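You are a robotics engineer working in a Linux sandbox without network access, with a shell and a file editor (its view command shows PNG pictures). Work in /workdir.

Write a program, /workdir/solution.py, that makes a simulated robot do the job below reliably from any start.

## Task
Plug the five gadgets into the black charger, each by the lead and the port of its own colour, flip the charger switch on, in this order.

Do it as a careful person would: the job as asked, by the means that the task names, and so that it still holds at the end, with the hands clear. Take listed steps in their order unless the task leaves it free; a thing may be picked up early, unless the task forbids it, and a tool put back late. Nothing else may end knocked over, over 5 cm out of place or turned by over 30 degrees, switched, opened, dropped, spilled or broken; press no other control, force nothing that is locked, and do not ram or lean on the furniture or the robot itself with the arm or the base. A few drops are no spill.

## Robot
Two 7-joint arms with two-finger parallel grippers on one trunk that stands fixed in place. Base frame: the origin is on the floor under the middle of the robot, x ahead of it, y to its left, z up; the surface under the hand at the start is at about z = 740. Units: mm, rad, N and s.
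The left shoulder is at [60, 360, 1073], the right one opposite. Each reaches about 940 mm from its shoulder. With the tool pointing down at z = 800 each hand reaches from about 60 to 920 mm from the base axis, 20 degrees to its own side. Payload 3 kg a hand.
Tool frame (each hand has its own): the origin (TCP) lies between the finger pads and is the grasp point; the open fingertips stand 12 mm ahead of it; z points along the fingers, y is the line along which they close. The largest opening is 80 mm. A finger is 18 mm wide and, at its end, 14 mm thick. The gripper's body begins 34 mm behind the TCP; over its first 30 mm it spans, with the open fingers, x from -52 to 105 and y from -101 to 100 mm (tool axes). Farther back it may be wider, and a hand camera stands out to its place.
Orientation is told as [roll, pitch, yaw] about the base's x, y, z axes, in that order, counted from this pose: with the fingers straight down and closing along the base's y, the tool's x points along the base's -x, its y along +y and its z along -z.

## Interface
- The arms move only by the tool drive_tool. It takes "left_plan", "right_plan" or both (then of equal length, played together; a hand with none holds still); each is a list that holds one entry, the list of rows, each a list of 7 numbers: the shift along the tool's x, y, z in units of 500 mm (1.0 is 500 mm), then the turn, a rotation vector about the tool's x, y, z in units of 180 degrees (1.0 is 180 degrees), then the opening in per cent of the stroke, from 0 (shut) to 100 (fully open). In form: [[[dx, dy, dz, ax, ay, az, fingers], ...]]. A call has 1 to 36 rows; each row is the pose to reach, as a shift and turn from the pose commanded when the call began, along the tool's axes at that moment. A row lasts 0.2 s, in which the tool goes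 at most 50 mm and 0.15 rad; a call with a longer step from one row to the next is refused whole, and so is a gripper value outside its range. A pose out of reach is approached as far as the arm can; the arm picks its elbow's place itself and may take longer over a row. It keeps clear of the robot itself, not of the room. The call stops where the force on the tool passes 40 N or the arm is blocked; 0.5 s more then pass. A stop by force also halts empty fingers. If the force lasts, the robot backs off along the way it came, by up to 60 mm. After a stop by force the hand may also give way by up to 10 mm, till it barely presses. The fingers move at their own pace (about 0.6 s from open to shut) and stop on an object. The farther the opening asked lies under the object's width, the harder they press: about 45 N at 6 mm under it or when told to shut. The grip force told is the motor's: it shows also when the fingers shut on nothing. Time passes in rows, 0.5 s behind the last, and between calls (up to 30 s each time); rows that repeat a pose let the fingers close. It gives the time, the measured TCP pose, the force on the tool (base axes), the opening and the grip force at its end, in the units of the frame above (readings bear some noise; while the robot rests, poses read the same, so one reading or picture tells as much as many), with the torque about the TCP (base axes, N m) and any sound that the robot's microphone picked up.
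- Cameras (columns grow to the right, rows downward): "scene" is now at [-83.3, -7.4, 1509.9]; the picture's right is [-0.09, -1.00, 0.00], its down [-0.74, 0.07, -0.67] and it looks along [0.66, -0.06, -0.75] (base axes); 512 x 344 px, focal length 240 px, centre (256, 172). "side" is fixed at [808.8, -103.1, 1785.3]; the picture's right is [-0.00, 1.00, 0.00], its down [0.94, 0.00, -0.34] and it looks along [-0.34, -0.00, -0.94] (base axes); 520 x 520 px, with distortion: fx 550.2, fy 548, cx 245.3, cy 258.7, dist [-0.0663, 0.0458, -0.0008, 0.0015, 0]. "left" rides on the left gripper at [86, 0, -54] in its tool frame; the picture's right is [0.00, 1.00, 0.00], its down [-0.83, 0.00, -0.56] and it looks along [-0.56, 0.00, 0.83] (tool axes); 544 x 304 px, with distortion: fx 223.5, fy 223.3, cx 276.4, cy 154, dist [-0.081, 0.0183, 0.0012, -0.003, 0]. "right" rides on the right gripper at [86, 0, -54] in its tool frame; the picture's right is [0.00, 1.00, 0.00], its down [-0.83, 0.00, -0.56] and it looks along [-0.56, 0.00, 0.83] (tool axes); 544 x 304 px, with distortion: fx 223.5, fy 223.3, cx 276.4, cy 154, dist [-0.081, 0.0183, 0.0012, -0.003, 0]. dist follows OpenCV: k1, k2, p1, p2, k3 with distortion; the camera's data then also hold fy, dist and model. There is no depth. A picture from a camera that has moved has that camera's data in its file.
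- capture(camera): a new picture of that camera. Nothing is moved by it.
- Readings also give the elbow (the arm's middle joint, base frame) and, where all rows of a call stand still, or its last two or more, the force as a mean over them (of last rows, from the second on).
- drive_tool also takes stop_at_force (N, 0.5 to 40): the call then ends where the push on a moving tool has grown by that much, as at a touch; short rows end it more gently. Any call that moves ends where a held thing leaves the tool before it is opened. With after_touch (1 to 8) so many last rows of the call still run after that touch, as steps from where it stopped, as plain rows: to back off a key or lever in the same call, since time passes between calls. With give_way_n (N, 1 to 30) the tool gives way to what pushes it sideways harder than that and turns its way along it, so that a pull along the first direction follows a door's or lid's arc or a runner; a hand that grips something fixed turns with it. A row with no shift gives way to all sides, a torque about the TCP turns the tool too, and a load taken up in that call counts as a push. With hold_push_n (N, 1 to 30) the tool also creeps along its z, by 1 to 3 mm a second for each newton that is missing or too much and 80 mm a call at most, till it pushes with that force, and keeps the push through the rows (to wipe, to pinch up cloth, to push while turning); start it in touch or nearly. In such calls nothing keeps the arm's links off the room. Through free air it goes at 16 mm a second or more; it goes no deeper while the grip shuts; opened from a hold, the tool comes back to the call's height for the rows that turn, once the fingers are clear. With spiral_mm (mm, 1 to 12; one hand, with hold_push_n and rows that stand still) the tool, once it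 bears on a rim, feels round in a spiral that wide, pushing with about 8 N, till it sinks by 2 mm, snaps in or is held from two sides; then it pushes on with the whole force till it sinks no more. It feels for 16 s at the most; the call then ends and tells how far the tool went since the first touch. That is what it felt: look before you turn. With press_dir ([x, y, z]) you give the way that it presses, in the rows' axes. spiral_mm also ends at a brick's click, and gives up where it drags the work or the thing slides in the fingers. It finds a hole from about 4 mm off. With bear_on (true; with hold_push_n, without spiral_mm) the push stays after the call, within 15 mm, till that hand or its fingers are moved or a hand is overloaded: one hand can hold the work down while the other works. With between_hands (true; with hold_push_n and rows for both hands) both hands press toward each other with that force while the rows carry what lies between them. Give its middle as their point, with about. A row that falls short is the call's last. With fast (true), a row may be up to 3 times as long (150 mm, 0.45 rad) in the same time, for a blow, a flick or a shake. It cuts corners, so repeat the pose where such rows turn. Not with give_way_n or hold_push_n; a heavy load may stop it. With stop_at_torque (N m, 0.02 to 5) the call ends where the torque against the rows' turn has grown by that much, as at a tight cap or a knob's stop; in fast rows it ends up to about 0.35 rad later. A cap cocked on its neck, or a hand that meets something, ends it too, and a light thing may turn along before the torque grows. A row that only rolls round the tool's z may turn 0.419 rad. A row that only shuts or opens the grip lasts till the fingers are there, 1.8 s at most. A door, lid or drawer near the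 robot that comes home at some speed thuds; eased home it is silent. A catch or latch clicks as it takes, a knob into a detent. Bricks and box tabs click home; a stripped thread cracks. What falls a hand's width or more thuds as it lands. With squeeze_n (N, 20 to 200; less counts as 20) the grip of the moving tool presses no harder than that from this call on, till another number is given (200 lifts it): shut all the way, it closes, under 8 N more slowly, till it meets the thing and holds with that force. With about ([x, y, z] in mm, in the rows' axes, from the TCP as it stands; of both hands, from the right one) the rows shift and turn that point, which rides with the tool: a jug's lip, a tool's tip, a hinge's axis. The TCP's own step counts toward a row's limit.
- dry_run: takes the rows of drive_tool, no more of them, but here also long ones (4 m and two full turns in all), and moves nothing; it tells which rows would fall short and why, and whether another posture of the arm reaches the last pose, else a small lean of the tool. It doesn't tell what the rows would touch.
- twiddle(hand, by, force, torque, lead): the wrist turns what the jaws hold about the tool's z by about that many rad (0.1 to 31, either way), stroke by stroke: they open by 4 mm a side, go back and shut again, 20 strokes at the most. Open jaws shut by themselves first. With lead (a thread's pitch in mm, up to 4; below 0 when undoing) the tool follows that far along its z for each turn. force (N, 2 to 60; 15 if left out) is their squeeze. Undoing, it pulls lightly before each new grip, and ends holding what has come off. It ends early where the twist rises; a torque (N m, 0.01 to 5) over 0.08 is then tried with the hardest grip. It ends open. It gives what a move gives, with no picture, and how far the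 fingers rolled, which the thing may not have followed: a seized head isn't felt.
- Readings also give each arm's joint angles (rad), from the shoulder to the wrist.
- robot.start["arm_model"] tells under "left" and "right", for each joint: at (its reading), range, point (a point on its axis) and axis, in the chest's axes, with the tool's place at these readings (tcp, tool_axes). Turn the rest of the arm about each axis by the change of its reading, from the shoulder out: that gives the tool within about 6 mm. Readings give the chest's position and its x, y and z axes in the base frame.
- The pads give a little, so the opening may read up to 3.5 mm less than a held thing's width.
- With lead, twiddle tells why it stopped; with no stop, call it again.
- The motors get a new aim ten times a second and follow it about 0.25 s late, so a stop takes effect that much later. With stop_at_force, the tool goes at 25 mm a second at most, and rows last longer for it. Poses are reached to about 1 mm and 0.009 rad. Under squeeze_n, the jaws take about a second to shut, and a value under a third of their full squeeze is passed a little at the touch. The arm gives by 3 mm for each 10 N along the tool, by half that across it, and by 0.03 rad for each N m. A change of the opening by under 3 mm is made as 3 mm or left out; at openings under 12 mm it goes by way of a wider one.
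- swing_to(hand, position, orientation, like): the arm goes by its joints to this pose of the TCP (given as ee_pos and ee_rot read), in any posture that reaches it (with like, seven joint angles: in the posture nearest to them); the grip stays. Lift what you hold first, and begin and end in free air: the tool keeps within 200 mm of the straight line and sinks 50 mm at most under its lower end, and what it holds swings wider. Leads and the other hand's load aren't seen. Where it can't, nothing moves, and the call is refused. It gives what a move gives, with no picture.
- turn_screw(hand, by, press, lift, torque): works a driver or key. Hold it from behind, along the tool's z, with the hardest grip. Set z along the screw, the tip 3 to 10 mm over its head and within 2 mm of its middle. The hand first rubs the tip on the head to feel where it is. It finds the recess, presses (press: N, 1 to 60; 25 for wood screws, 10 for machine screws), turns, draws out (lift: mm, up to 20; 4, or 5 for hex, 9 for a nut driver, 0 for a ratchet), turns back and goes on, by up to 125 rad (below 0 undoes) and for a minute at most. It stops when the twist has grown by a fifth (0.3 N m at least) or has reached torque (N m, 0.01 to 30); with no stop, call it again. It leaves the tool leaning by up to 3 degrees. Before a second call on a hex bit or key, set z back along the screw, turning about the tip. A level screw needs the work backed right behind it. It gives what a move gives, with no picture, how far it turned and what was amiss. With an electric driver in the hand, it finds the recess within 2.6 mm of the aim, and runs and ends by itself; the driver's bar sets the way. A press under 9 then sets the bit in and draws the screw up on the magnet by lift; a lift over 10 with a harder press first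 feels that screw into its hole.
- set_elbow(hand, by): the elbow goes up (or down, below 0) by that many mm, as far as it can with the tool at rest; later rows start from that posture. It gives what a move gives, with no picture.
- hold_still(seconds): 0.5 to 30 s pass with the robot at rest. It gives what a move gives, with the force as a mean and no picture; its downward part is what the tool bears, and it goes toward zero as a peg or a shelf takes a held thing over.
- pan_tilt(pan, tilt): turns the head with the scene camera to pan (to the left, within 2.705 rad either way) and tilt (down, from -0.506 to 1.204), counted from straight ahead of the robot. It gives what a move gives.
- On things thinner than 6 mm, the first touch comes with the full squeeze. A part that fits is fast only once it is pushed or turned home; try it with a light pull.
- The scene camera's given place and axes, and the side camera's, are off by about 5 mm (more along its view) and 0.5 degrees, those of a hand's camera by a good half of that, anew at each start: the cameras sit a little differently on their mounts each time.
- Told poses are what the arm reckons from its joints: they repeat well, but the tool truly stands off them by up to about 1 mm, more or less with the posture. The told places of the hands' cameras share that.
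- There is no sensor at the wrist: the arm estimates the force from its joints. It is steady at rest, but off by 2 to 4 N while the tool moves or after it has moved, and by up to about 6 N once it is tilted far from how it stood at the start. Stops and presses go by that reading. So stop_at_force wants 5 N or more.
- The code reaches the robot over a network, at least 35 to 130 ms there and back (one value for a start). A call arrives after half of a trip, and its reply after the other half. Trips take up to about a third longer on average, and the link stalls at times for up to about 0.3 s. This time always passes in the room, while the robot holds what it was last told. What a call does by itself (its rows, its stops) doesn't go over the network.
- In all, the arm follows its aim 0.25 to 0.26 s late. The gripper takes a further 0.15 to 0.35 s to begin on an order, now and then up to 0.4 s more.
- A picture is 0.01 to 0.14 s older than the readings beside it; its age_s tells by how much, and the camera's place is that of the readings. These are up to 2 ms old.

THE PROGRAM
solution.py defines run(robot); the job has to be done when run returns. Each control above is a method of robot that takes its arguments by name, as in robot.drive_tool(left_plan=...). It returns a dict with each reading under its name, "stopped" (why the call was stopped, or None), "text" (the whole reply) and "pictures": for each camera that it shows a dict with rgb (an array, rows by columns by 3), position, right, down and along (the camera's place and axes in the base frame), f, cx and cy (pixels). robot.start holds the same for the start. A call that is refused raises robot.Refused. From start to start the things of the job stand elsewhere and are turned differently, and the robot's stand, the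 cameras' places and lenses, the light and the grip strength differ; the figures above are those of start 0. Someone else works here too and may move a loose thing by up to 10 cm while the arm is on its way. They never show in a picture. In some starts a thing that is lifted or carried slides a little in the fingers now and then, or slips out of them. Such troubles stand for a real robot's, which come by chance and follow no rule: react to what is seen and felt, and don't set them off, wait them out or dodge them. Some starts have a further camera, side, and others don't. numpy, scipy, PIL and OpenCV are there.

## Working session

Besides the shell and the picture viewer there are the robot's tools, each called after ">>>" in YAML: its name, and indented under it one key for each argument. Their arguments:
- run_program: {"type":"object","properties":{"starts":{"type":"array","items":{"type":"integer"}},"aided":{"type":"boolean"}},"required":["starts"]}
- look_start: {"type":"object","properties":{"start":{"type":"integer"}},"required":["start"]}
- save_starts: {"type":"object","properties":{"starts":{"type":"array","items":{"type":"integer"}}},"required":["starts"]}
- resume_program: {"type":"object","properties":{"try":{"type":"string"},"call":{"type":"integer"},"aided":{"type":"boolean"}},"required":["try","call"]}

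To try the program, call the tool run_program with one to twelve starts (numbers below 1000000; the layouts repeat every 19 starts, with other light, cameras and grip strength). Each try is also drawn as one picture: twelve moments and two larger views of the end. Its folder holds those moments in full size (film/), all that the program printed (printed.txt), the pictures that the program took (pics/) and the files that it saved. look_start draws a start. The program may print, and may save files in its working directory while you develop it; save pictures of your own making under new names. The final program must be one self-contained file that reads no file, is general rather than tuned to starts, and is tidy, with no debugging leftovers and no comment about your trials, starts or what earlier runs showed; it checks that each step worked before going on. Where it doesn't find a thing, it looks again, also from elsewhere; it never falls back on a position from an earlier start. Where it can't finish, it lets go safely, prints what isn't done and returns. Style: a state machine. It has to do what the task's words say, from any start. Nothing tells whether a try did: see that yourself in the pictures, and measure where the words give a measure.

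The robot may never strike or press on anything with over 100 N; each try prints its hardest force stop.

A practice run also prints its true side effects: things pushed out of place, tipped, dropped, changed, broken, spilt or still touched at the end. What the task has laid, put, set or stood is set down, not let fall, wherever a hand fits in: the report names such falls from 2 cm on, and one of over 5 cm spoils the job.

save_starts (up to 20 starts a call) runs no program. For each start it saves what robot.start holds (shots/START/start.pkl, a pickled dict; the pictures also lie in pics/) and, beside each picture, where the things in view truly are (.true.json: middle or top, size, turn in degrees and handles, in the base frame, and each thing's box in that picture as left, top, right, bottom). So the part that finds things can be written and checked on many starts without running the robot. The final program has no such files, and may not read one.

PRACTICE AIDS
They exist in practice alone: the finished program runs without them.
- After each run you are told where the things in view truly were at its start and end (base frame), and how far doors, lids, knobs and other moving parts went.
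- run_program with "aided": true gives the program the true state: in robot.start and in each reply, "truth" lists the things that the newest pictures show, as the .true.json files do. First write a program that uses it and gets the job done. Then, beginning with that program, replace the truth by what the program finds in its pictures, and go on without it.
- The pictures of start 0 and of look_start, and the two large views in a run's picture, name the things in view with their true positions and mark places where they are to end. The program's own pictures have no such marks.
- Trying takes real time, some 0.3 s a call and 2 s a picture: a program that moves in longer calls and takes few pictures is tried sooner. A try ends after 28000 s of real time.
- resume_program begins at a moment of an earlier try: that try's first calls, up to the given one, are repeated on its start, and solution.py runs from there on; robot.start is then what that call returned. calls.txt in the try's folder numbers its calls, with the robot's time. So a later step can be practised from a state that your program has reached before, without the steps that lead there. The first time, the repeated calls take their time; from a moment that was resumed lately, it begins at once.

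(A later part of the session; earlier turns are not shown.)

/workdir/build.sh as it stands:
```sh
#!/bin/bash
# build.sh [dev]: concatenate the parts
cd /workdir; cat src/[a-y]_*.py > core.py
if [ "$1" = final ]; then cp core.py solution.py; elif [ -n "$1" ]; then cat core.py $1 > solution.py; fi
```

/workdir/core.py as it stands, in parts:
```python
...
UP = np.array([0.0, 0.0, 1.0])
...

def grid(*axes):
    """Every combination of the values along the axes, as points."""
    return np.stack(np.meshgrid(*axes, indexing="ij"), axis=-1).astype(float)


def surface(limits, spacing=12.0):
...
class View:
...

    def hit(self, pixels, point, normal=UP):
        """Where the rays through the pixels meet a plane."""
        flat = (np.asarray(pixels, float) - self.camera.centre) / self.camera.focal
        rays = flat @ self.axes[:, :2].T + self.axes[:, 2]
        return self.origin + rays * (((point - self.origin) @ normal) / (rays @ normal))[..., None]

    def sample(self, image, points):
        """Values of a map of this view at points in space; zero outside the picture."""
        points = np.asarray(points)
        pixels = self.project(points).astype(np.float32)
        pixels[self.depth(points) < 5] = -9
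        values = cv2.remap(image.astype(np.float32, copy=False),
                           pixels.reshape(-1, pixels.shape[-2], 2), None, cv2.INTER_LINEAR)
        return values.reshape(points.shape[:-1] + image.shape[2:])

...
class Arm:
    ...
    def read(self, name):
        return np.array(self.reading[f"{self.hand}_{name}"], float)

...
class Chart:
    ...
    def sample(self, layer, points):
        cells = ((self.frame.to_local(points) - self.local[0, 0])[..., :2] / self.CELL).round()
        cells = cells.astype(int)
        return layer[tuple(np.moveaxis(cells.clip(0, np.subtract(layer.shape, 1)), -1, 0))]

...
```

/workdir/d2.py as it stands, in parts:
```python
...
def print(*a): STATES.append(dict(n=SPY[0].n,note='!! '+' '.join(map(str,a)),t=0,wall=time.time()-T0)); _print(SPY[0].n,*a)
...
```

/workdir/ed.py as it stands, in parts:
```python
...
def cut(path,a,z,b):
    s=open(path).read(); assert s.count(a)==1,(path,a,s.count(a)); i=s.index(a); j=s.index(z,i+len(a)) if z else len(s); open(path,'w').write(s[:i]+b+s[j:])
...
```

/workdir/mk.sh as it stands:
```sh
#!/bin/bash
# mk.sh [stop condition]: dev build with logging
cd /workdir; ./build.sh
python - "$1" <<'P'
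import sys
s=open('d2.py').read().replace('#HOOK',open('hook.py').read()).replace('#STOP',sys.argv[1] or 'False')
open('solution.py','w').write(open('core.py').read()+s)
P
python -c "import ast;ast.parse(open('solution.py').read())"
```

```bash
cd /workdir; cat src/e_fit.py; ./build.sh; python3 - <<'E'
import ast,re
s=open('core.py').read(); t=ast.parse(s)
names=set()
for n in ast.walk(t):
    if isinstance(n,(ast.FunctionDef,ast.ClassDef)): names.add(n.name)
    if isinstance(n,(ast.Import,ast.ImportFrom)): names|={a.asname or a.name for a in n.names}
    if isinstance(n,ast.Name) and isinstance(n.ctx,ast.Store): names.add(n.id)
    if isinstance(n,ast.Attribute) and isinstance(n.ctx,ast.Store): names.add(n.attr)
    if isinstance(n,ast.arg): names.add(n.arg)
print([n for n in names if len(re.findall(r'\b'+n+r'\b',s))<2])
for f in ast.walk(t):
    if isinstance(f,ast.FunctionDef):
        st={n.id for n in ast.walk(f) if isinstance(n,ast.Name) and isinstance(n.ctx,ast.Store)}|{a.arg for a in f.args.args}
        ld={n.id for n in ast.walk(f) if isinstance(n,ast.Name) and isinstance(n.ctx,ast.Load)}
        if st-ld-{'_','self'}: print(f.name,st-ld-{'_','self'})
print(max(map(len,s.splitlines())),len(s.splitlines()))
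E
```

```text
def trace_outline(view, frame, solids, colour, screen, reach):
    """Points on a model's outline, the pixels at which its colour ends there, the outline's
    normals in the picture, and whether an end was found."""
    points, normals = [], []
    for corners in solids:
        if view.depth(frame.to_base(corners)).min() < 15:
            continue
        pixels = view.project(frame.to_base(corners))
        hull = cv2.convexHull(pixels.astype(np.float32), returnPoints=False)[:, 0]
        others = view.cover([frame.to_base(c) for c in solids if c is not corners], 1)
        for a, b in zip(hull, np.roll(hull, -1)):
            edge = pixels[b] - pixels[a]
            length = np.linalg.norm(edge)
            count = min(int(length / 1.5), 14)
            normal = edge[::-1] * [1, -1] / max(length, 1e-6)
            for share in (np.arange(count) + 0.5) / max(count, 1):
                column, row = (pixels[a] + share * edge).round().astype(int)
                if (0 <= row < others.shape[0] and 0 <= column < others.shape[1]
                        and not others[row, column] and not screen[row, column]):
                    points.append(corners[a] + share * (corners[b] - corners[a]))
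                    normals.append(normal)
    if len(points) < 4:
        return None
    points, normals = np.array(points), np.array(normals)
    pixels = view.project(frame.to_base(points))
    span = 2.5 + reach * view.camera.focal[0] / view.depth(frame.origin)
    steps = np.arange(-span, span + 0.1, 0.5)
    offset, steepness = strongest_rise(
        -profiles(view.paint[colour], pixels, normals, steps), steps)
    return points, pixels + normals * offset[:, None], normals, steepness > 0.04


def fit_outline(views, frame, solids, colour, screens, reaches=(8, 4, 2, 1)):
    """Shift and turn a model on the table till its outline lies on the edges of its colour.

    Screens are masks of what stands in the way in each view. Returns the frame and the share
    of the outline that is confirmed.
    """
    for reach in reaches:
        traces = [(view, trace) for view, screen in zip(views, screens)
                  if (trace := trace_outline(view, frame, solids, colour, screen, reach))]
        if not traces:
            return frame, 0.0
        found = np.concatenate([trace[3] for _, trace in traces])

        def misfit(guess):
            return np.concatenate([
                np.sum((view.project(guess.to_base(points)) - pixels) * normals, axis=1)
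                for view, (points, pixels, normals, _) in traces])

        error = misfit(frame)
        slopes = np.column_stack([misfit(frame.shifted(*step)) - error for step in np.eye(3)]
                                 + [np.ones(len(error))])
        weight = found * 1.0
        for _ in range(6):
            rows = slopes * weight[:, None]
            step = np.linalg.solve(rows.T @ slopes + np.diag([0.02, 0.02, 0.02, 10]),
                                   -rows.T @ error)
            weight = found / (1 + ((error + slopes @ step) / 0.7) ** 2)
        frame = frame.shifted(*step[:3])
    return frame, float(np.mean(found & (np.abs(error + slopes @ step) < 1.2)))


def find_charger(views, table):
    """The charger's frame, from its row of coloured rings and its orange switch."""
    places = grid(np.arange(400, 1000, 2), np.arange(-500, 500, 2), [table])[:, :, 0]
    spokes = [np.cos(a) * heading(90) + np.sin(a) * UP for a in np.arange(6) * np.pi / 3]
    rings = switch = 0
    for view in views:
        paint = view.any_paint * view.clear
        on, off = (np.mean([view.sample(paint, places + PORT_HEIGHT * UP + radius * spoke)
                            for spoke in spokes], axis=0) for radius in (9, 17))
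        hole = view.sample(paint, places + PORT_HEIGHT * UP)
        rings = rings + np.maximum(on - off - 0.5 * hole, 0) ** 2
        switch = switch + view.sample(view.paint["orange"] * view.clear, places + SWITCH)
    row = sum(np.roll(np.sqrt(rings), int(v / 2), axis=1) for v in SOCKETS)
    rough = Frame.at(places.reshape(-1, 3)[np.argmax(cv2.blur(row, (3, 3)) ** 2
                                                     * cv2.blur(switch, (9, 9)))], 0)
    frame = fit_rings(views, rough, SOCKETS, True, spread=(10, 10, 0.1, 0.15))
    return frame and replace(frame, z=table)


def fit_rings(views, frame, places, bright, spread):
    """Move a frame (within a spread of u, v, z and yaw) so that the rings at these places of
    its face lie where they are seen. None unless they show in two views."""
    seen = []
    for view, v in itertools.product(views, places):
        signal = view.rgb.max(axis=2) if bright else view.rgb.min(axis=2)
        centre = fit_ring(view, frame.to_base([0, v, PORT_HEIGHT]), frame.yaw, signal, 9)
        if centre is not None:
            seen.append((view, v, view.project(centre)))
    if len({view for view, _, _ in seen}) < 2:
        return None

    def moved(step):
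        return Frame.at(frame.to_base(step[:3]), frame.yaw + step[3])

    def misfit(step):
        return np.concatenate([view.project(moved(step).to_base([0, v, PORT_HEIGHT])) - pixel
                               for view, v, pixel in seen] + [0.4 * step / spread])

    return moved(least_squares(misfit, np.zeros(4), loss="soft_l1", f_scale=0.5).x)


def oriented_template():
    """Points around a plug, and weights that tell where its colour should and shouldn't be."""
    length = np.linspace(-11, 11, 7)
    parts = ((length, (-3.5, 0, 3.5), 1.0), (length, (-11, 11), -0.7),
             ((20, 24, 28), (-4, 0, 4), -0.5), ((-17, -20, -23, -26), (0,), 0.3),
             ((-22, -27), (-8, 8), -0.2))
    points = [grid(u, v, [PLUG_AXIS]).reshape(-1, 3) for u, v, _ in parts]
    weights = [np.full(len(p), part[2] / len(p)) for p, part in zip(points, parts)]
    return np.vstack(points), np.concatenate(weights)


def find_plugs(view, colour, screen, centre, radius):
    """Plugs of a colour that lie within a radius of a point of the table, as (score, frame)."""
    reach = np.arange(-radius, radius, 1.5)
    points = centre + grid(reach, reach, [PLUG_AXIS])[:, :, 0]
    sight = points - view.origin
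    steep = np.linalg.norm(sight[..., :2], axis=2) < -1.5 * sight[..., 2]
    paint = view.paint[colour] * ~screen
    thick = cv2.blur(view.sample(paint, points) * steep, (7, 7))
    thick -= cv2.blur(thick, (31, 31))
    paint = np.where(view.foreign(colour) | screen, np.maximum(paint, 0.4), paint)
    template, weights = oriented_template()
    offsets = grid(np.arange(-12, 13, 2), (-2, 0, 2), [0]).reshape(-1, 1, 3)
    found = []
    for _ in range(6):
        row, column = np.unravel_index(np.argmax(thick), thick.shape)
        if thick[row, column] < 0.35:
            break
        cv2.circle(thick, (int(column), int(row)), 9, 0, -1)
        frames = [Frame.at(points[row, column] - PLUG_AXIS * UP, yaw) for yaw in range(0, 360, 8)]
        scores = view.sample(paint, [f.to_base(template + offsets) for f in frames]) @ weights
        turn, shift = np.unravel_index(np.argmax(scores), scores.shape)
        if scores[turn, shift] < 0.55:
            continue
        frame, confirmed = fit_outline(
            [view], frames[turn].shifted(*offsets[shift, 0, :2]), [PLUG_BODY, PLUG_TAIL], colour,
            [screen | view.foreign(colour)], (2, 1, 0.5))
        found.append((scores[turn, shift] * confirmed, replace(frame, yaw=wrap(frame.yaw))))
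    return distinct(found)


def distinct(plugs):
    """The best of the (score, frame) pairs that lie at each place, the best first."""
    kept = []
    for score, frame in sorted(plugs, key=lambda plug: -plug[0]):
        if all(frame.distance(other) > 11 and (abs(other.to_local(frame.origin)[1]) > 8
                                               or frame.distance(other) > 30)
               for _, other in kept):
            kept.append((score, frame))
    return kept
['__str__', 'hit']
110 2251
```

```bash
cd /workdir; grep -ln "\.hit(" *.py | tr '\n' ' '; python3 - <<'E'
from ed import *
import re
cut(D,'    def hit(self, pixels, point, normal=UP):','    def sample(self, image, points):\n        """Values of a map','')
s=open(B).read(); open(B,'w').write(s.replace('\n\n\n\ndef grid','\n\n\ndef grid'))
E
cat ed.py; ./build.sh; grep -n -B3 -A2 "^# ------" core.py | head -70; python3 - <<'E'
import re
s=open('/workdir/core.py').read()
print([s[:m.start()].count('\n') for m in re.finditer(r'\n\n\n\n',s)], [i for i,l in enumerate(s.splitlines()) if l!=l.rstrip()])
E
grep -n -A4 "def project" core.py; grep -n -B3 "def sample(self, image" core.py
```

```text
t29.py def sub(path,a,b):
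    s=open(path).read(); assert s.count(a)==1,(path,a[:80],s.count(a)); open(path,'w').write(s.replace(a,b))
def cut(path,a,z,b):
    s=open(path).read(); assert s.count(a)==1,(path,a,s.count(a)); i=s.index(a); j=s.index(z,i+len(a)) if z else len(s); open(path,'w').write(s[:i]+b+s[j:])
A,B,C,D,E,F,G,H,I=['src/'+n+'.py' for n in 'a_head b_geom c_shapes d_view e_fit f_arm g_room h_plan i_job'.split()]
35-UP = np.array([0.0, 0.0, 1.0])
36-
37-
38:# --------------------------------------------------------------------------- geometry
39-
40-def heading(yaw):
--
107-    return points[(points[:, :, None] == limits).any(axis=(1, 2))]
108-
109-
110:# --------------------------------------------------------------------------- shapes
111-
112-PORT_HEIGHT = 27.8
--
188-                   np.vstack([slab(9, 7, 17, -5), slab(11, 17, 28, -34)])]
189-    return solids
190-
191:# --------------------------------------------------------------------------- pictures
192-
193-# Hue window and the saturations at which a pixel counts as none and as all of the colour.
--
623-    return kept
624-
625-
626:# --------------------------------------------------------------------------- arms
627-
628-FINGERS_DOWN = np.diag([-1.0, 1.0, -1.0])
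--
844-        return View(self.camera, picture, self.width)
845-
846-
847:# --------------------------------------------------------------------------- the room
848-
849-@dataclass(frozen=True)
--
1172-        return np.percentile(light, 98) > 1.6 * np.median(light) + 30
1173-
1174-
1175:# --------------------------------------------------------------------------- planning
1176-
1177-PLUG_OPENING, PUSH_OPENING = 24.0, 36.0
--
1602-        return [option[1:] for option in sorted(options, key=lambda option: option[0])]
1603-
1604-
1605:# --------------------------------------------------------------------------- the job
1606-
1607-class Trouble(Exception):
[465] []
269:    def project(self, points):
270-        local = (np.asarray(points) - self.origin) @ self.axes
271-        return (local[..., :2] / np.maximum(local[..., 2:], 3.0) * self.camera.focal
272-                + self.camera.centre)
273-
271-        return (local[..., :2] / np.maximum(local[..., 2:], 3.0) * self.camera.focal
272-                + self.camera.centre)
273-
274:    def sample(self, image, points):
```

```bash
cd /workdir; python3 - <<'E'
from ed import *
s=open(D).read(); open(D,'w').write('\n'+s.rstrip('\n')+'\n')
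E
./build.sh; python3 - <<'E'
import re
s=open('/workdir/core.py').read()
print([s[:m.start()].count('\n') for m in re.finditer(r'\n\n\n\n',s)], [s[:m.start()].count('\n') for m in re.finditer(r'[^\n]\n\n?(def |class |# ---)',s) if not s[:m.start()+1].splitlines()[-1].startswith(('@','# ---'))])
E
rm -rf src_v27; cp -r src src_v27; ./mk.sh ""
```

```text
[] []
```

>>> run_program:
  starts: [1106,1117,1099,1101,1108,1111,1113,1103,1109,1110,1112,1115]

```text
start 1106: the program ran to its end; ended at 1642 s after 856 calls; force stops 0; side effects: none; picture: runs/034_start1106/film.png
truly, at the start (base frame, mm): green lead middle [292.0, 130.0, 742.0]; green plug middle [317.0, -6.0, 746.0], turned -164.0 degrees; green plug middle [356.0, 8.0, 746.0], turned -158.0 degrees; red lead middle [485.0, 325.0, 742.0]; red plug middle [485.0, 162.0, 746.0], turned 114.0 degrees; red plug middle [527.0, 167.0, 746.0], turned -69.0 degrees; yellow lead middle [455.0, 173.0, 743.0]; yellow plug middle [483.0, 44.0, 746.0], turned -60.0 degrees; yellow plug middle [521.0, 60.0, 746.0], turned 48.0 degrees; blue lead middle [438.0, -250.0, 742.0]; blue plug middle [385.0, -112.0, 746.0], turned 63.0 degrees; blue plug middle [426.0, -103.0, 746.0], turned 89.0 degrees; pink lead middle [520.0, -165.0, 742.0]; pink plug middle [540.0, -43.0, 746.0], turned 46.0 degrees; pink plug middle [580.0, -57.0, 746.0], turned 40.0 degrees; charger switch middle [657.0, -70.0, 797.0], turned to -9.0 degrees (shut -9.0, open 9.0)
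truly, at the end (base frame, mm): green lead middle [482.0, -156.0, 751.0]; green plug middle [610.0, -273.0, 768.0], turned -57.0 degrees; green plug middle [600.0, -76.0, 768.0], turned -166.0 degrees; red lead middle [470.0, -213.0, 751.0]; red plug middle [606.0, -388.0, 768.0], turned -45.0 degrees; red plug middle [600.0, -38.0, 768.0], turned -155.0 degrees; yellow lead middle [486.0, -68.0, 752.0]; yellow plug middle [616.0, -171.0, 768.0], turned -136.0 degrees; yellow plug middle [600.0, 38.0, 768.0], turned 168.0 degrees; blue lead middle [472.0, 144.0, 749.0]; blue plug middle [598.0, 287.0, 768.0], turned -137.0 degrees; blue plug middle [600.0, 0.0, 768.0], turned -127.0 degrees; pink lead middle [486.0, 132.0, 752.0]; pink plug middle [610.0, 183.0, 768.0], turned -155.0 degrees; pink plug middle [600.0, 76.0, 768.0], turned -170.0 degrees; charger switch middle [657.0, -70.0, 797.0], turned to 9.0 degrees (shut -9.0, open 9.0)
truly, parts that move: charger switch turns from -9 (shut) to 9 (open) degrees: -9 at the start, -9 to 9 on the way, 9 at the end
856 All is plugged in and on.

start 1117: the program ran to its end; ended at 1642 s after 842 calls; force stops 0; side effects: none; picture: runs/034_start1117/film.png
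truly, at the start (base frame, mm): green lead middle [333.0, 186.0, 742.0]; green plug middle [334.0, 48.0, 746.0], turned -81.0 degrees; green plug middle [375.0, 54.0, 746.0], turned -108.0 degrees; red lead middle [424.0, 302.0, 742.0]; red plug middle [436.0, 139.0, 746.0], turned -124.0 degrees; red plug middle [477.0, 148.0, 746.0], turned -83.0 degrees; yellow lead middle [509.0, 140.0, 742.0]; yellow plug middle [445.0, 21.0, 746.0], turned -152.0 degrees; yellow plug middle [486.0, 12.0, 746.0], turned -128.0 degrees; blue lead middle [435.0, -344.0, 742.0]; blue plug middle [397.0, -201.0, 746.0], turned 57.0 degrees; blue plug middle [438.0, -196.0, 746.0], turned 83.0 degrees; pink lead middle [471.0, -234.0, 742.0]; pink plug middle [466.0, -109.0, 746.0], turned -59.0 degrees; pink plug middle [502.0, -131.0, 746.0], turned 99.0 degrees; charger switch middle [657.0, -70.0, 797.0], turned to -9.0 degrees (shut -9.0, open 9.0)
truly, at the end (base frame, mm): green lead middle [477.0, -171.0, 750.0]; green plug middle [610.0, -270.0, 768.0], turned -131.0 degrees; green plug middle [600.0, -76.0, 768.0], turned -176.0 degrees; red lead middle [474.0, -226.0, 751.0]; red plug middle [606.0, -413.0, 768.0], turned 34.0 degrees; red plug middle [599.0, -38.0, 768.0], turned -33.0 degrees; yellow lead middle [488.0, -69.0, 753.0]; yellow plug middle [616.0, -179.0, 768.0], turned -148.0 degrees; yellow plug middle [600.0, 38.0, 768.0], turned 159.0 degrees; blue lead middle [470.0, 137.0, 750.0]; blue plug middle [598.0, 275.0, 768.0], turned 180.0 degrees; blue plug middle [600.0, 0.0, 768.0], turned -146.0 degrees; pink lead middle [492.0, 104.0, 751.0]; pink plug middle [610.0, 181.0, 768.0], turned -138.0 degrees; pink plug middle [600.0, 76.0, 768.0],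 turned -144.0 degrees; charger switch middle [657.0, -70.0, 797.0], turned to 9.0 degrees (shut -9.0, open 9.0)
truly, parts that move: charger switch turns from -9 (shut) to 9 (open) degrees: -9 at the start, -9 to 9 on the way, 9 at the end
842 All is plugged in and on.

start 1099: the program ran to its end; ended at 1723 s after 929 calls; force stops 0; side effects: none; picture: runs/034_start1099/film.png
truly, at the start (base frame, mm): green lead middle [322.0, 261.0, 738.0]; green plug middle [365.0, 130.0, 746.0], turned -126.0 degrees; green plug middle [402.0, 149.0, 746.0], turned -162.0 degrees; red lead middle [513.0, 302.0, 742.0]; red plug middle [488.0, 161.0, 746.0], turned -97.0 degrees; red plug middle [524.0, 139.0, 746.0], turned 136.0 degrees; yellow lead middle [603.0, 179.0, 742.0]; yellow plug middle [570.0, 65.0, 746.0], turned -91.0 degrees; yellow plug middle [606.0, 44.0, 746.0], turned 114.0 degrees; blue lead middle [460.0, -119.0, 742.0]; blue plug middle [455.0, 23.0, 746.0], turned 65.0 degrees; blue plug middle [496.0, 28.0, 746.0], turned -129.0 degrees; pink lead middle [499.0, -256.0, 742.0]; pink plug middle [520.0, -135.0, 746.0], turned 45.0 degrees; pink plug middle [560.0, -149.0, 746.0], turned 39.0 degrees; charger switch middle [707.0, -70.0, 797.0], turned to -9.0 degrees (shut -9.0, open 9.0)
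truly, at the end (base frame, mm): green lead middle [532.0, -192.0, 752.0]; green plug middle [650.0, -76.0, 768.0], turned -29.0 degrees; green plug middle [660.0, -295.0, 768.0], turned 33.0 degrees; red lead middle [520.0, -222.0, 751.0]; red plug middle [656.0, -394.0, 768.0], turned 127.0 degrees; red plug middle [650.0, -38.0, 768.0], turned -166.0 degrees; yellow lead middle [540.0, -85.0, 752.0]; yellow plug middle [666.0, -171.0, 768.0], turned -103.0 degrees; yellow plug middle [650.0, 38.0, 768.0], turned 151.0 degrees; blue lead middle [523.0, 150.0, 749.0]; blue plug middle [648.0, 286.0, 768.0], turned 142.0 degrees; blue plug middle [650.0, 0.0, 768.0], turned 117.0 degrees; pink lead middle [536.0, 135.0, 752.0]; pink plug middle [660.0, 179.0, 768.0], turned -120.0 degrees; pink plug middle [650.0, 76.0, 768.0], turned 149.0 degrees; charger switch middle [707.0, -70.0, 797.0], turned to 9.0 degrees (shut -9.0, open 9.0)
truly, parts that move: charger switch turns from -9 (shut) to 9 (open) degrees: -9 at the start, -9 to 9 on the way, 9 at the end
91 The yellow gadget didn't slide.
151 The yellow gadget didn't slide.
929 All is plugged in and on.

start 1101: the program ran to its end; ended at 1573 s after 794 calls; force stops 0; side effects: none; picture: runs/034_start1101/film.png
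truly, at the start (base frame, mm): green lead middle [372.0, 295.0, 742.0]; green plug middle [361.0, 157.0, 746.0], turned -85.0 degrees; green plug middle [403.0, 160.0, 746.0], turned -113.0 degrees; red lead middle [458.0, 230.0, 742.0]; red plug middle [435.0, 66.0, 746.0], turned 130.0 degrees; red plug middle [474.0, 81.0, 746.0], turned -99.0 degrees; yellow lead middle [572.0, 140.0, 742.0]; yellow plug middle [545.0, 9.0, 746.0], turned -113.0 degrees; yellow plug middle [587.0, 7.0, 746.0], turned -120.0 degrees; blue lead middle [468.0, -194.0, 743.0]; blue plug middle [387.0, -72.0, 746.0], turned 20.0 degrees; blue plug middle [423.0, -51.0, 746.0], turned 19.0 degrees; pink lead middle [481.0, -251.0, 743.0]; pink plug middle [488.0, -127.0, 746.0], turned 75.0 degrees; pink plug middle [529.0, -139.0, 746.0], turned 78.0 degrees; charger switch middle [707.0, -70.0, 797.0], turned to -9.0 degrees (shut -9.0, open 9.0)
truly, at the end (base frame, mm): green lead middle [527.0, -179.0, 750.0]; green plug middle [660.0, -274.0, 768.0], turned -120.0 degrees; green plug middle [650.0, -76.0, 768.0], turned 140.0 degrees; red lead middle [531.0, -232.0, 751.0]; red plug middle [656.0, -435.0, 768.0], turned -124.0 degrees; red plug middle [650.0, -38.0, 768.0], turned -146.0 degrees; yellow lead middle [537.0, -72.0, 753.0]; yellow plug middle [666.0, -175.0, 768.0], turned 137.0 degrees; yellow plug middle [650.0, 38.0, 768.0], turned -119.0 degrees; blue lead middle [525.0, 153.0, 751.0]; blue plug middle [648.0, 300.0, 768.0], turned -153.0 degrees; blue plug middle [650.0, 0.0, 768.0], turned -166.0 degrees; pink lead middle [563.0, 108.0, 755.0]; pink plug middle [650.0, 76.0, 768.0], turned -166.0 degrees; pink plug middle [660.0, 194.0, 768.0], turned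 -91.0 degrees; charger switch middle [707.0, -70.0, 797.0], turned to 9.0 degrees (shut -9.0, open 9.0)
truly, parts that move: charger switch turns from -9 (shut) to 9 (open) degrees: -9 at the start, -9 to 9 on the way, 9 at the end
794 All is plugged in and on.

start 1108: the program ran to its end; ended at 1478 s after 766 calls; force stops 0; side effects: none; picture: runs/034_start1108/film.png
truly, at the start (base frame, mm): green lead middle [429.0, 340.0, 740.0]; green plug middle [472.0, 209.0, 746.0], turned -133.0 degrees; green plug middle [509.0, 228.0, 746.0], turned -153.0 degrees; red lead middle [614.0, 235.0, 743.0]; red plug middle [522.0, 99.0, 746.0], turned 142.0 degrees; red plug middle [560.0, 82.0, 746.0], turned -176.0 degrees; yellow lead middle [671.0, 230.0, 743.0]; yellow plug middle [637.0, 102.0, 746.0], turned -27.0 degrees; yellow plug middle [677.0, 96.0, 746.0], turned 33.0 degrees; blue lead middle [573.0, -141.0, 743.0]; blue plug middle [517.0, -3.0, 746.0], turned -163.0 degrees; blue plug middle [558.0, 7.0, 746.0], turned -168.0 degrees; pink lead middle [634.0, -149.0, 743.0]; pink plug middle [633.0, -28.0, 746.0], turned 14.0 degrees; pink plug middle [674.0, -31.0, 746.0], turned -28.0 degrees; charger switch middle [807.0, -20.0, 797.0], turned to -9.0 degrees (shut -9.0, open 9.0)
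truly, at the end (base frame, mm): green lead middle [632.0, -129.0, 753.0]; green plug middle [760.0, -254.0, 768.0], turned -59.0 degrees; green plug middle [750.0, -26.0, 768.0], turned 18.0 degrees; red lead middle [679.0, -192.0, 755.0]; red plug middle [756.0, -355.0, 768.0], turned 89.0 degrees; red plug middle [750.0, 12.0, 768.0], turned 76.0 degrees; yellow lead middle [638.0, -23.0, 751.0]; yellow plug middle [766.0, -125.0, 768.0], turned -171.0 degrees; yellow plug middle [750.0, 88.0, 768.0], turned -113.0 degrees; blue lead middle [623.0, 184.0, 752.0]; blue plug middle [750.0, 50.0, 768.0], turned 14.0 degrees; blue plug middle [747.0, 340.0, 768.0], turned 23.0 degrees; pink lead middle [636.0, 179.0, 752.0]; pink plug middle [760.0, 230.0, 768.0], turned -116.0 degrees; pink plug middle [750.0, 126.0, 768.0], turned -121.0 degrees; charger switch middle [807.0, -20.0, 797.0], turned to 9.0 degrees (shut -9.0, open 9.0)
truly, parts that move: charger switch turns from -9 (shut) to 9 (open) degrees: -9 at the start, -9 to 9 on the way, 9 at the end
766 All is plugged in and on.

start 1111: the program ran to its end; ended at 1785 s after 973 calls; force stops 1, the hardest at 40 N; side effects: none; picture: runs/034_start1111/film.png
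truly, at the start (base frame, mm): green lead middle [531.0, 206.0, 742.0]; green plug middle [449.0, 94.0, 746.0], turned -122.0 degrees; green plug middle [486.0, 75.0, 746.0], turned -118.0 degrees; red lead middle [588.0, 99.0, 743.0]; red plug middle [492.0, -34.0, 746.0], turned 101.0 degrees; red plug middle [531.0, -53.0, 746.0], turned 60.0 degrees; yellow lead middle [546.0, 83.0, 744.0]; yellow plug middle [576.0, -47.0, 747.0], turned -67.0 degrees; yellow plug middle [615.0, -31.0, 746.0], turned 161.0 degrees; blue lead middle [477.0, -426.0, 742.0]; blue plug middle [494.0, -279.0, 746.0], turned 35.0 degrees; blue plug middle [535.0, -290.0, 746.0], turned 62.0 degrees; pink lead middle [660.0, -279.0, 742.0]; pink plug middle [643.0, -160.0, 746.0], turned 81.0 degrees; pink plug middle [685.0, -156.0, 746.0], turned -134.0 degrees; charger switch middle [757.0, -170.0, 797.0], turned to -9.0 degrees (shut -9.0, open 9.0)
truly, at the end (base frame, mm): green lead middle [590.0, -278.0, 763.0]; green plug middle [700.0, -176.0, 768.0], turned -127.0 degrees; green plug middle [710.0, -385.0, 769.0], turned -3.0 degrees; red lead middle [576.0, -317.0, 748.0]; red plug middle [706.0, -504.0, 767.0], turned -175.0 degrees; red plug middle [700.0, -138.0, 768.0], turned -144.0 degrees; yellow lead middle [588.0, -170.0, 752.0]; yellow plug middle [716.0, -273.0, 768.0], turned -158.0 degrees; yellow plug middle [700.0, -62.0, 768.0], turned -112.0 degrees; blue lead middle [571.0, 38.0, 749.0]; blue plug middle [697.0, 178.0, 768.0], turned 168.0 degrees; blue plug middle [700.0, -100.0, 768.0], turned 180.0 degrees; pink lead middle [586.0, 22.0, 754.0]; pink plug middle [710.0, 66.0, 768.0], turned -129.0 degrees; pink plug middle [700.0, -24.0, 768.0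], turned 134.0 degrees; charger switch middle [758.0, -170.0, 797.0], turned to 9.0 degrees (shut -9.0, open 9.0)
truly, parts that move: charger switch turns from -9 (shut) to 9 (open) degrees: -9 at the start, -9 to 9 on the way, 9 at the end
973 All is plugged in and on.

start 1113: the program ran to its end; ended at 1740 s after 871 calls; force stops 0; side effects: none; picture: runs/034_start1113/film.png
truly, at the start (base frame, mm): green lead middle [486.0, 77.0, 746.0]; green plug middle [426.0, -44.0, 746.0], turned -104.0 degrees; green plug middle [466.0, -55.0, 746.0], turned -104.0 degrees; red lead middle [442.0, 181.0, 742.0]; red plug middle [488.0, 25.0, 746.0], turned -78.0 degrees; red plug middle [527.0, 42.0, 746.0], turned 41.0 degrees; yellow lead middle [645.0, 112.0, 742.0]; yellow plug middle [643.0, -6.0, 746.0], turned -85.0 degrees; yellow plug middle [683.0, -17.0, 746.0], turned 167.0 degrees; blue lead middle [592.0, -169.0, 742.0]; blue plug middle [553.0, -26.0, 746.0], turned -91.0 degrees; blue plug middle [595.0, -22.0, 746.0], turned 143.0 degrees; pink lead middle [612.0, -272.0, 743.0]; pink plug middle [592.0, -153.0, 746.0], turned 80.0 degrees; pink plug middle [632.0, -148.0, 746.0], turned -3.0 degrees; charger switch middle [757.0, -120.0, 797.0], turned to -9.0 degrees (shut -9.0, open 9.0)
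truly, at the end (base frame, mm): green lead middle [579.0, -228.0, 754.0]; green plug middle [710.0, -342.0, 768.0], turned -107.0 degrees; green plug middle [700.0, -126.0, 768.0], turned -148.0 degrees; red lead middle [577.0, -280.0, 749.0]; red plug middle [706.0, -470.0, 768.0], turned -168.0 degrees; red plug middle [700.0, -88.0, 768.0], turned -113.0 degrees; yellow lead middle [592.0, -142.0, 754.0]; yellow plug middle [716.0, -233.0, 768.0], turned -120.0 degrees; yellow plug middle [700.0, -12.0, 768.0], turned -134.0 degrees; blue lead middle [571.0, 84.0, 749.0]; blue plug middle [698.0, 226.0, 768.0], turned 171.0 degrees; blue plug middle [700.0, -50.0, 768.0], turned -166.0 degrees; pink lead middle [586.0, 77.0, 751.0]; pink plug middle [710.0, 122.0, 768.0], turned -107.0 degrees; pink plug middle [700.0, 26.0, 768.0], turned -173.0 degrees; charger switch middle [757.0, -120.0, 797.0], turned to 9.0 degrees (shut -9.0, open 9.0)
truly, parts that move: charger switch turns from -9 (shut) to 9 (open) degrees: -9 at the start, -9 to 9 on the way, 9 at the end
871 All is plugged in and on.

start 1103: the program ran to its end; ended at 1546 s after 811 calls; force stops 0; side effects: none; picture: runs/034_start1103/film.png
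truly, at the start (base frame, mm): green lead middle [412.0, 244.0, 742.0]; green plug middle [353.0, 119.0, 746.0], turned -107.0 degrees; green plug middle [393.0, 107.0, 746.0], turned -134.0 degrees; red lead middle [506.0, 322.0, 742.0]; red plug middle [465.0, 177.0, 746.0], turned -112.0 degrees; red plug middle [501.0, 156.0, 746.0], turned -164.0 degrees; yellow lead middle [549.0, 181.0, 742.0]; yellow plug middle [544.0, 46.0, 746.0], turned 83.0 degrees; yellow plug middle [581.0, 64.0, 746.0], turned -100.0 degrees; blue lead middle [494.0, -105.0, 746.0]; blue plug middle [440.0, 30.0, 746.0], turned -64.0 degrees; blue plug middle [481.0, 40.0, 746.0], turned 115.0 degrees; pink lead middle [455.0, -154.0, 742.0]; pink plug middle [485.0, -34.0, 746.0], turned -100.0 degrees; pink plug middle [523.0, -51.0, 746.0], turned 159.0 degrees; charger switch middle [707.0, -20.0, 797.0], turned to -9.0 degrees (shut -9.0, open 9.0)
truly, at the end (base frame, mm): green lead middle [526.0, -122.0, 750.0]; green plug middle [660.0, -219.0, 768.0], turned -147.0 degrees; green plug middle [650.0, -26.0, 768.0], turned 172.0 degrees; red lead middle [525.0, -182.0, 751.0]; red plug middle [656.0, -366.0, 768.0], turned -162.0 degrees; red plug middle [650.0, 12.0, 768.0], turned 165.0 degrees; yellow lead middle [539.0, -11.0, 753.0]; yellow plug middle [666.0, -129.0, 768.0], turned -164.0 degrees; yellow plug middle [650.0, 88.0, 768.0], turned 139.0 degrees; blue lead middle [522.0, 197.0, 750.0]; blue plug middle [648.0, 348.0, 768.0], turned -160.0 degrees; blue plug middle [650.0, 50.0, 768.0], turned -140.0 degrees; pink lead middle [537.0, 190.0, 752.0]; pink plug middle [660.0, 230.0, 768.0], turned -151.0 degrees; pink plug middle [650.0, 126.0, 768.0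], turned -164.0 degrees; charger switch middle [707.0, -20.0, 797.0], turned to 9.0 degrees (shut -9.0, open 9.0)
truly, parts that move: charger switch turns from -9 (shut) to 9 (open) degrees: -9 at the start, -9 to 9 on the way, 9 at the end
811 All is plugged in and on.

start 1109: the program ran to its end; ended at 2185 s after 1288 calls; force stops 11, the hardest at 44 N; side effects: none; picture: runs/034_start1109/film.png
truly, at the start (base frame, mm): green lead middle [472.0, 127.0, 742.0]; green plug middle [455.0, -10.0, 746.0], turned -88.0 degrees; green plug middle [497.0, -9.0, 746.0], turned -115.0 degrees; red lead middle [545.0, 119.0, 743.0]; red plug middle [548.0, -45.0, 746.0], turned -138.0 degrees; red plug middle [589.0, -38.0, 746.0], turned -88.0 degrees; yellow lead middle [603.0, 78.0, 743.0]; yellow plug middle [670.0, -37.0, 746.0], turned -144.0 degrees; yellow plug middle [702.0, -11.0, 746.0], turned -145.0 degrees; blue lead middle [556.0, -283.0, 744.0]; blue plug middle [488.0, -151.0, 746.0], turned 22.0 degrees; blue plug middle [528.0, -138.0, 746.0], turned 38.0 degrees; pink lead middle [597.0, -301.0, 743.0]; pink plug middle [596.0, -173.0, 746.0], turned 178.0 degrees; pink plug middle [638.0, -191.0, 746.0], turned -176.0 degrees; charger switch middle [807.0, -120.0, 797.0], turned to -9.0 degrees (shut -9.0, open 9.0)
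truly, at the end (base frame, mm): green lead middle [643.0, -239.0, 763.0]; green plug middle [760.0, -322.0, 768.0], turned -90.0 degrees; green plug middle [750.0, -126.0, 768.0], turned 130.0 degrees; red lead middle [616.0, -251.0, 749.0]; red plug middle [756.0, -419.0, 768.0], turned -148.0 degrees; red plug middle [750.0, -88.0, 768.0], turned -145.0 degrees; yellow lead middle [638.0, -114.0, 752.0]; yellow plug middle [766.0, -228.0, 768.0], turned -134.0 degrees; yellow plug middle [750.0, -12.0, 768.0], turned 171.0 degrees; blue lead middle [622.0, 89.0, 750.0]; blue plug middle [748.0, 230.0, 768.0], turned -139.0 degrees; blue plug middle [750.0, -50.0, 768.0], turned -169.0 degrees; pink lead middle [636.0, 72.0, 755.0]; pink plug middle [760.0, 121.0, 768.0], turned 147.0 degrees; pink plug middle [750.0, 26.0, 768.0], turned 160.0 degrees; charger switch middle [807.0, -120.0, 797.0], turned to 9.0 degrees (shut -9.0, open 9.0)
truly, parts that move: charger switch turns from -9 (shut) to 9 (open) degrees: -9 at the start, -9 to 9 on the way, 9 at the end
853 The plug doesn't go into the green gadget.
1003 The plug doesn't go into the green gadget.
1135 The plug doesn't go into the green gadget.
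1178 The green plug won't lie free.
1210 The fingers didn't get the green plug alone.
1288 All is plugged in and on.

start 1110: the program ran to its end; ended at 1727 s after 891 calls; force stops 0; side effects: none; picture: runs/034_start1110/film.png
truly, at the start (base frame, mm): green lead middle [458.0, 305.0, 742.0]; green plug middle [445.0, 167.0, 746.0], turned -86.0 degrees; green plug middle [487.0, 170.0, 746.0], turned -113.0 degrees; red lead middle [585.0, 352.0, 742.0]; red plug middle [569.0, 189.0, 746.0], turned -134.0 degrees; red plug middle [611.0, 191.0, 746.0], turned -74.0 degrees; yellow lead middle [695.0, 200.0, 742.0]; yellow plug middle [645.0, 85.0, 746.0], turned -116.0 degrees; yellow plug middle [682.0, 65.0, 746.0], turned 111.0 degrees; blue lead middle [494.0, -87.0, 742.0]; blue plug middle [529.0, 57.0, 746.0], turned 28.0 degrees; blue plug middle [568.0, 41.0, 746.0], turned 55.0 degrees; pink lead middle [689.0, -236.0, 742.0]; pink plug middle [617.0, -141.0, 746.0], turned 111.0 degrees; pink plug middle [651.0, -116.0, 746.0], turned -108.0 degrees; charger switch middle [807.0, -20.0, 797.0], turned to -9.0 degrees (shut -9.0, open 9.0)
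truly, at the end (base frame, mm): green lead middle [628.0, -138.0, 750.0]; green plug middle [760.0, -227.0, 768.0], turned 119.0 degrees; green plug middle [750.0, -26.0, 768.0], turned -172.0 degrees; red lead middle [627.0, -171.0, 752.0]; red plug middle [756.0, -369.0, 768.0], turned 27.0 degrees; red plug middle [750.0, 12.0, 768.0], turned 119.0 degrees; yellow lead middle [638.0, -32.0, 751.0]; yellow plug middle [766.0, -125.0, 768.0], turned -133.0 degrees; yellow plug middle [749.0, 88.0, 768.0], turned -155.0 degrees; blue lead middle [629.0, 206.0, 749.0]; blue plug middle [748.0, 368.0, 768.0], turned 150.0 degrees; blue plug middle [750.0, 50.0, 768.0], turned -133.0 degrees; pink lead middle [658.0, 174.0, 760.0]; pink plug middle [760.0, 236.0, 768.0], turned 175.0 degrees; pink plug middle [750.0, 126.0, 768.0], turned -90.0 degrees; charger switch middle [807.0, -20.0, 797.0], turned to 9.0 degrees (shut -9.0, open 9.0)
truly, parts that move: charger switch turns from -9 (shut) to 9 (open) degrees: -9 at the start, -9 to 9 on the way, 9 at the end
891 All is plugged in and on.

start 1112: the program ran to its end; ended at 1530 s after 825 calls; force stops 0; side effects: none; picture: runs/034_start1112/film.png
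truly, at the start (base frame, mm): green lead middle [453.0, 301.0, 742.0]; green plug middle [477.0, 165.0, 746.0], turned -145.0 degrees; green plug middle [517.0, 178.0, 746.0], turned -135.0 degrees; red lead middle [672.0, 433.0, 743.0]; red plug middle [635.0, 275.0, 746.0], turned -146.0 degrees; red plug middle [675.0, 270.0, 746.0], turned -49.0 degrees; yellow lead middle [662.0, 335.0, 743.0]; yellow plug middle [656.0, 201.0, 746.0], turned -173.0 degrees; yellow plug middle [698.0, 207.0, 746.0], turned 166.0 degrees; blue lead middle [472.0, -97.0, 742.0]; blue plug middle [536.0, 37.0, 746.0], turned 32.0 degrees; blue plug middle [571.0, 14.0, 746.0], turned 80.0 degrees; pink lead middle [583.0, -59.0, 742.0]; pink plug middle [624.0, 58.0, 746.0], turned 35.0 degrees; pink plug middle [661.0, 37.0, 746.0], turned 27.0 degrees; charger switch middle [807.0, 30.0, 797.0], turned to -9.0 degrees (shut -9.0, open 9.0)
truly, at the end (base frame, mm): green lead middle [628.0, -77.0, 753.0]; green plug middle [760.0, -188.0, 768.0], turned 45.0 degrees; green plug middle [750.0, 24.0, 768.0], turned -135.0 degrees; red lead middle [660.0, -121.0, 756.0]; red plug middle [756.0, -307.0, 768.0], turned -56.0 degrees; red plug middle [750.0, 62.0, 768.0], turned -130.0 degrees; yellow lead middle [638.0, 24.0, 751.0]; yellow plug middle [766.0, -83.0, 768.0], turned 170.0 degrees; yellow plug middle [750.0, 138.0, 768.0], turned -138.0 degrees; blue lead middle [628.0, 251.0, 749.0]; blue plug middle [748.0, 410.0, 768.0], turned -136.0 degrees; blue plug middle [750.0, 100.0, 768.0], turned -164.0 degrees; pink lead middle [637.0, 234.0, 751.0]; pink plug middle [760.0, 292.0, 768.0], turned -120.0 degrees; pink plug middle [750.0, 176.0, 768.0], turned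 -162.0 degrees; charger switch middle [807.0, 30.0, 797.0], turned to 9.0 degrees (shut -9.0, open 9.0)
truly, parts that move: charger switch turns from -9 (shut) to 9 (open) degrees: -9 at the start, -9 to 9 on the way, 9 at the end
825 All is plugged in and on.

start 1115: the program ran to its end; ended at 1423 s after 782 calls; force stops 0; side effects: none; picture: runs/034_start1115/film.png
truly, at the start (base frame, mm): green lead middle [433.0, 215.0, 741.0]; green plug middle [478.0, 84.0, 746.0], turned -139.0 degrees; green plug middle [515.0, 103.0, 746.0], turned -152.0 degrees; red lead middle [583.0, 123.0, 742.0]; red plug middle [575.0, -40.0, 746.0], turned -131.0 degrees; red plug middle [616.0, -37.0, 746.0], turned -72.0 degrees; yellow lead middle [645.0, 186.0, 742.0]; yellow plug middle [643.0, 53.0, 746.0], turned -102.0 degrees; yellow plug middle [684.0, 59.0, 746.0], turned -109.0 degrees; blue lead middle [479.0, -327.0, 742.0]; blue plug middle [548.0, -196.0, 746.0], turned 26.0 degrees; blue plug middle [582.0, -221.0, 746.0], turned 58.0 degrees; pink lead middle [671.0, -252.0, 742.0]; pink plug middle [617.0, -142.0, 746.0], turned 87.0 degrees; pink plug middle [657.0, -129.0, 746.0], turned 0.0 degrees; charger switch middle [807.0, -120.0, 797.0], turned to -9.0 degrees (shut -9.0, open 9.0)
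truly, at the end (base frame, mm): green lead middle [631.0, -223.0, 750.0]; green plug middle [760.0, -342.0, 768.0], turned 178.0 degrees; green plug middle [750.0, -126.0, 768.0], turned -133.0 degrees; red lead middle [619.0, -264.0, 751.0]; red plug middle [756.0, -441.0, 768.0], turned 123.0 degrees; red plug middle [750.0, -88.0, 768.0], turned -68.0 degrees; yellow lead middle [639.0, -127.0, 752.0]; yellow plug middle [766.0, -236.0, 768.0], turned 162.0 degrees; yellow plug middle [750.0, -12.0, 768.0], turned -102.0 degrees; blue lead middle [630.0, 109.0, 751.0]; blue plug middle [748.0, 271.0, 768.0], turned -146.0 degrees; blue plug middle [750.0, -50.0, 768.0], turned -154.0 degrees; pink lead middle [636.0, 79.0, 751.0]; pink plug middle [760.0, 115.0, 768.0], turned -162.0 degrees; pink plug middle [750.0, 26.0, 768.0], turned 155.0 degrees; charger switch middle [808.0, -120.0, 797.0], turned to 9.0 degrees (shut -9.0, open 9.0)
truly, parts that move: charger switch turns from -9 (shut) to 9 (open) degrees: -9 at the start, -9 to 9 on the way, 9 at the end
782 All is plugged in and on.
```

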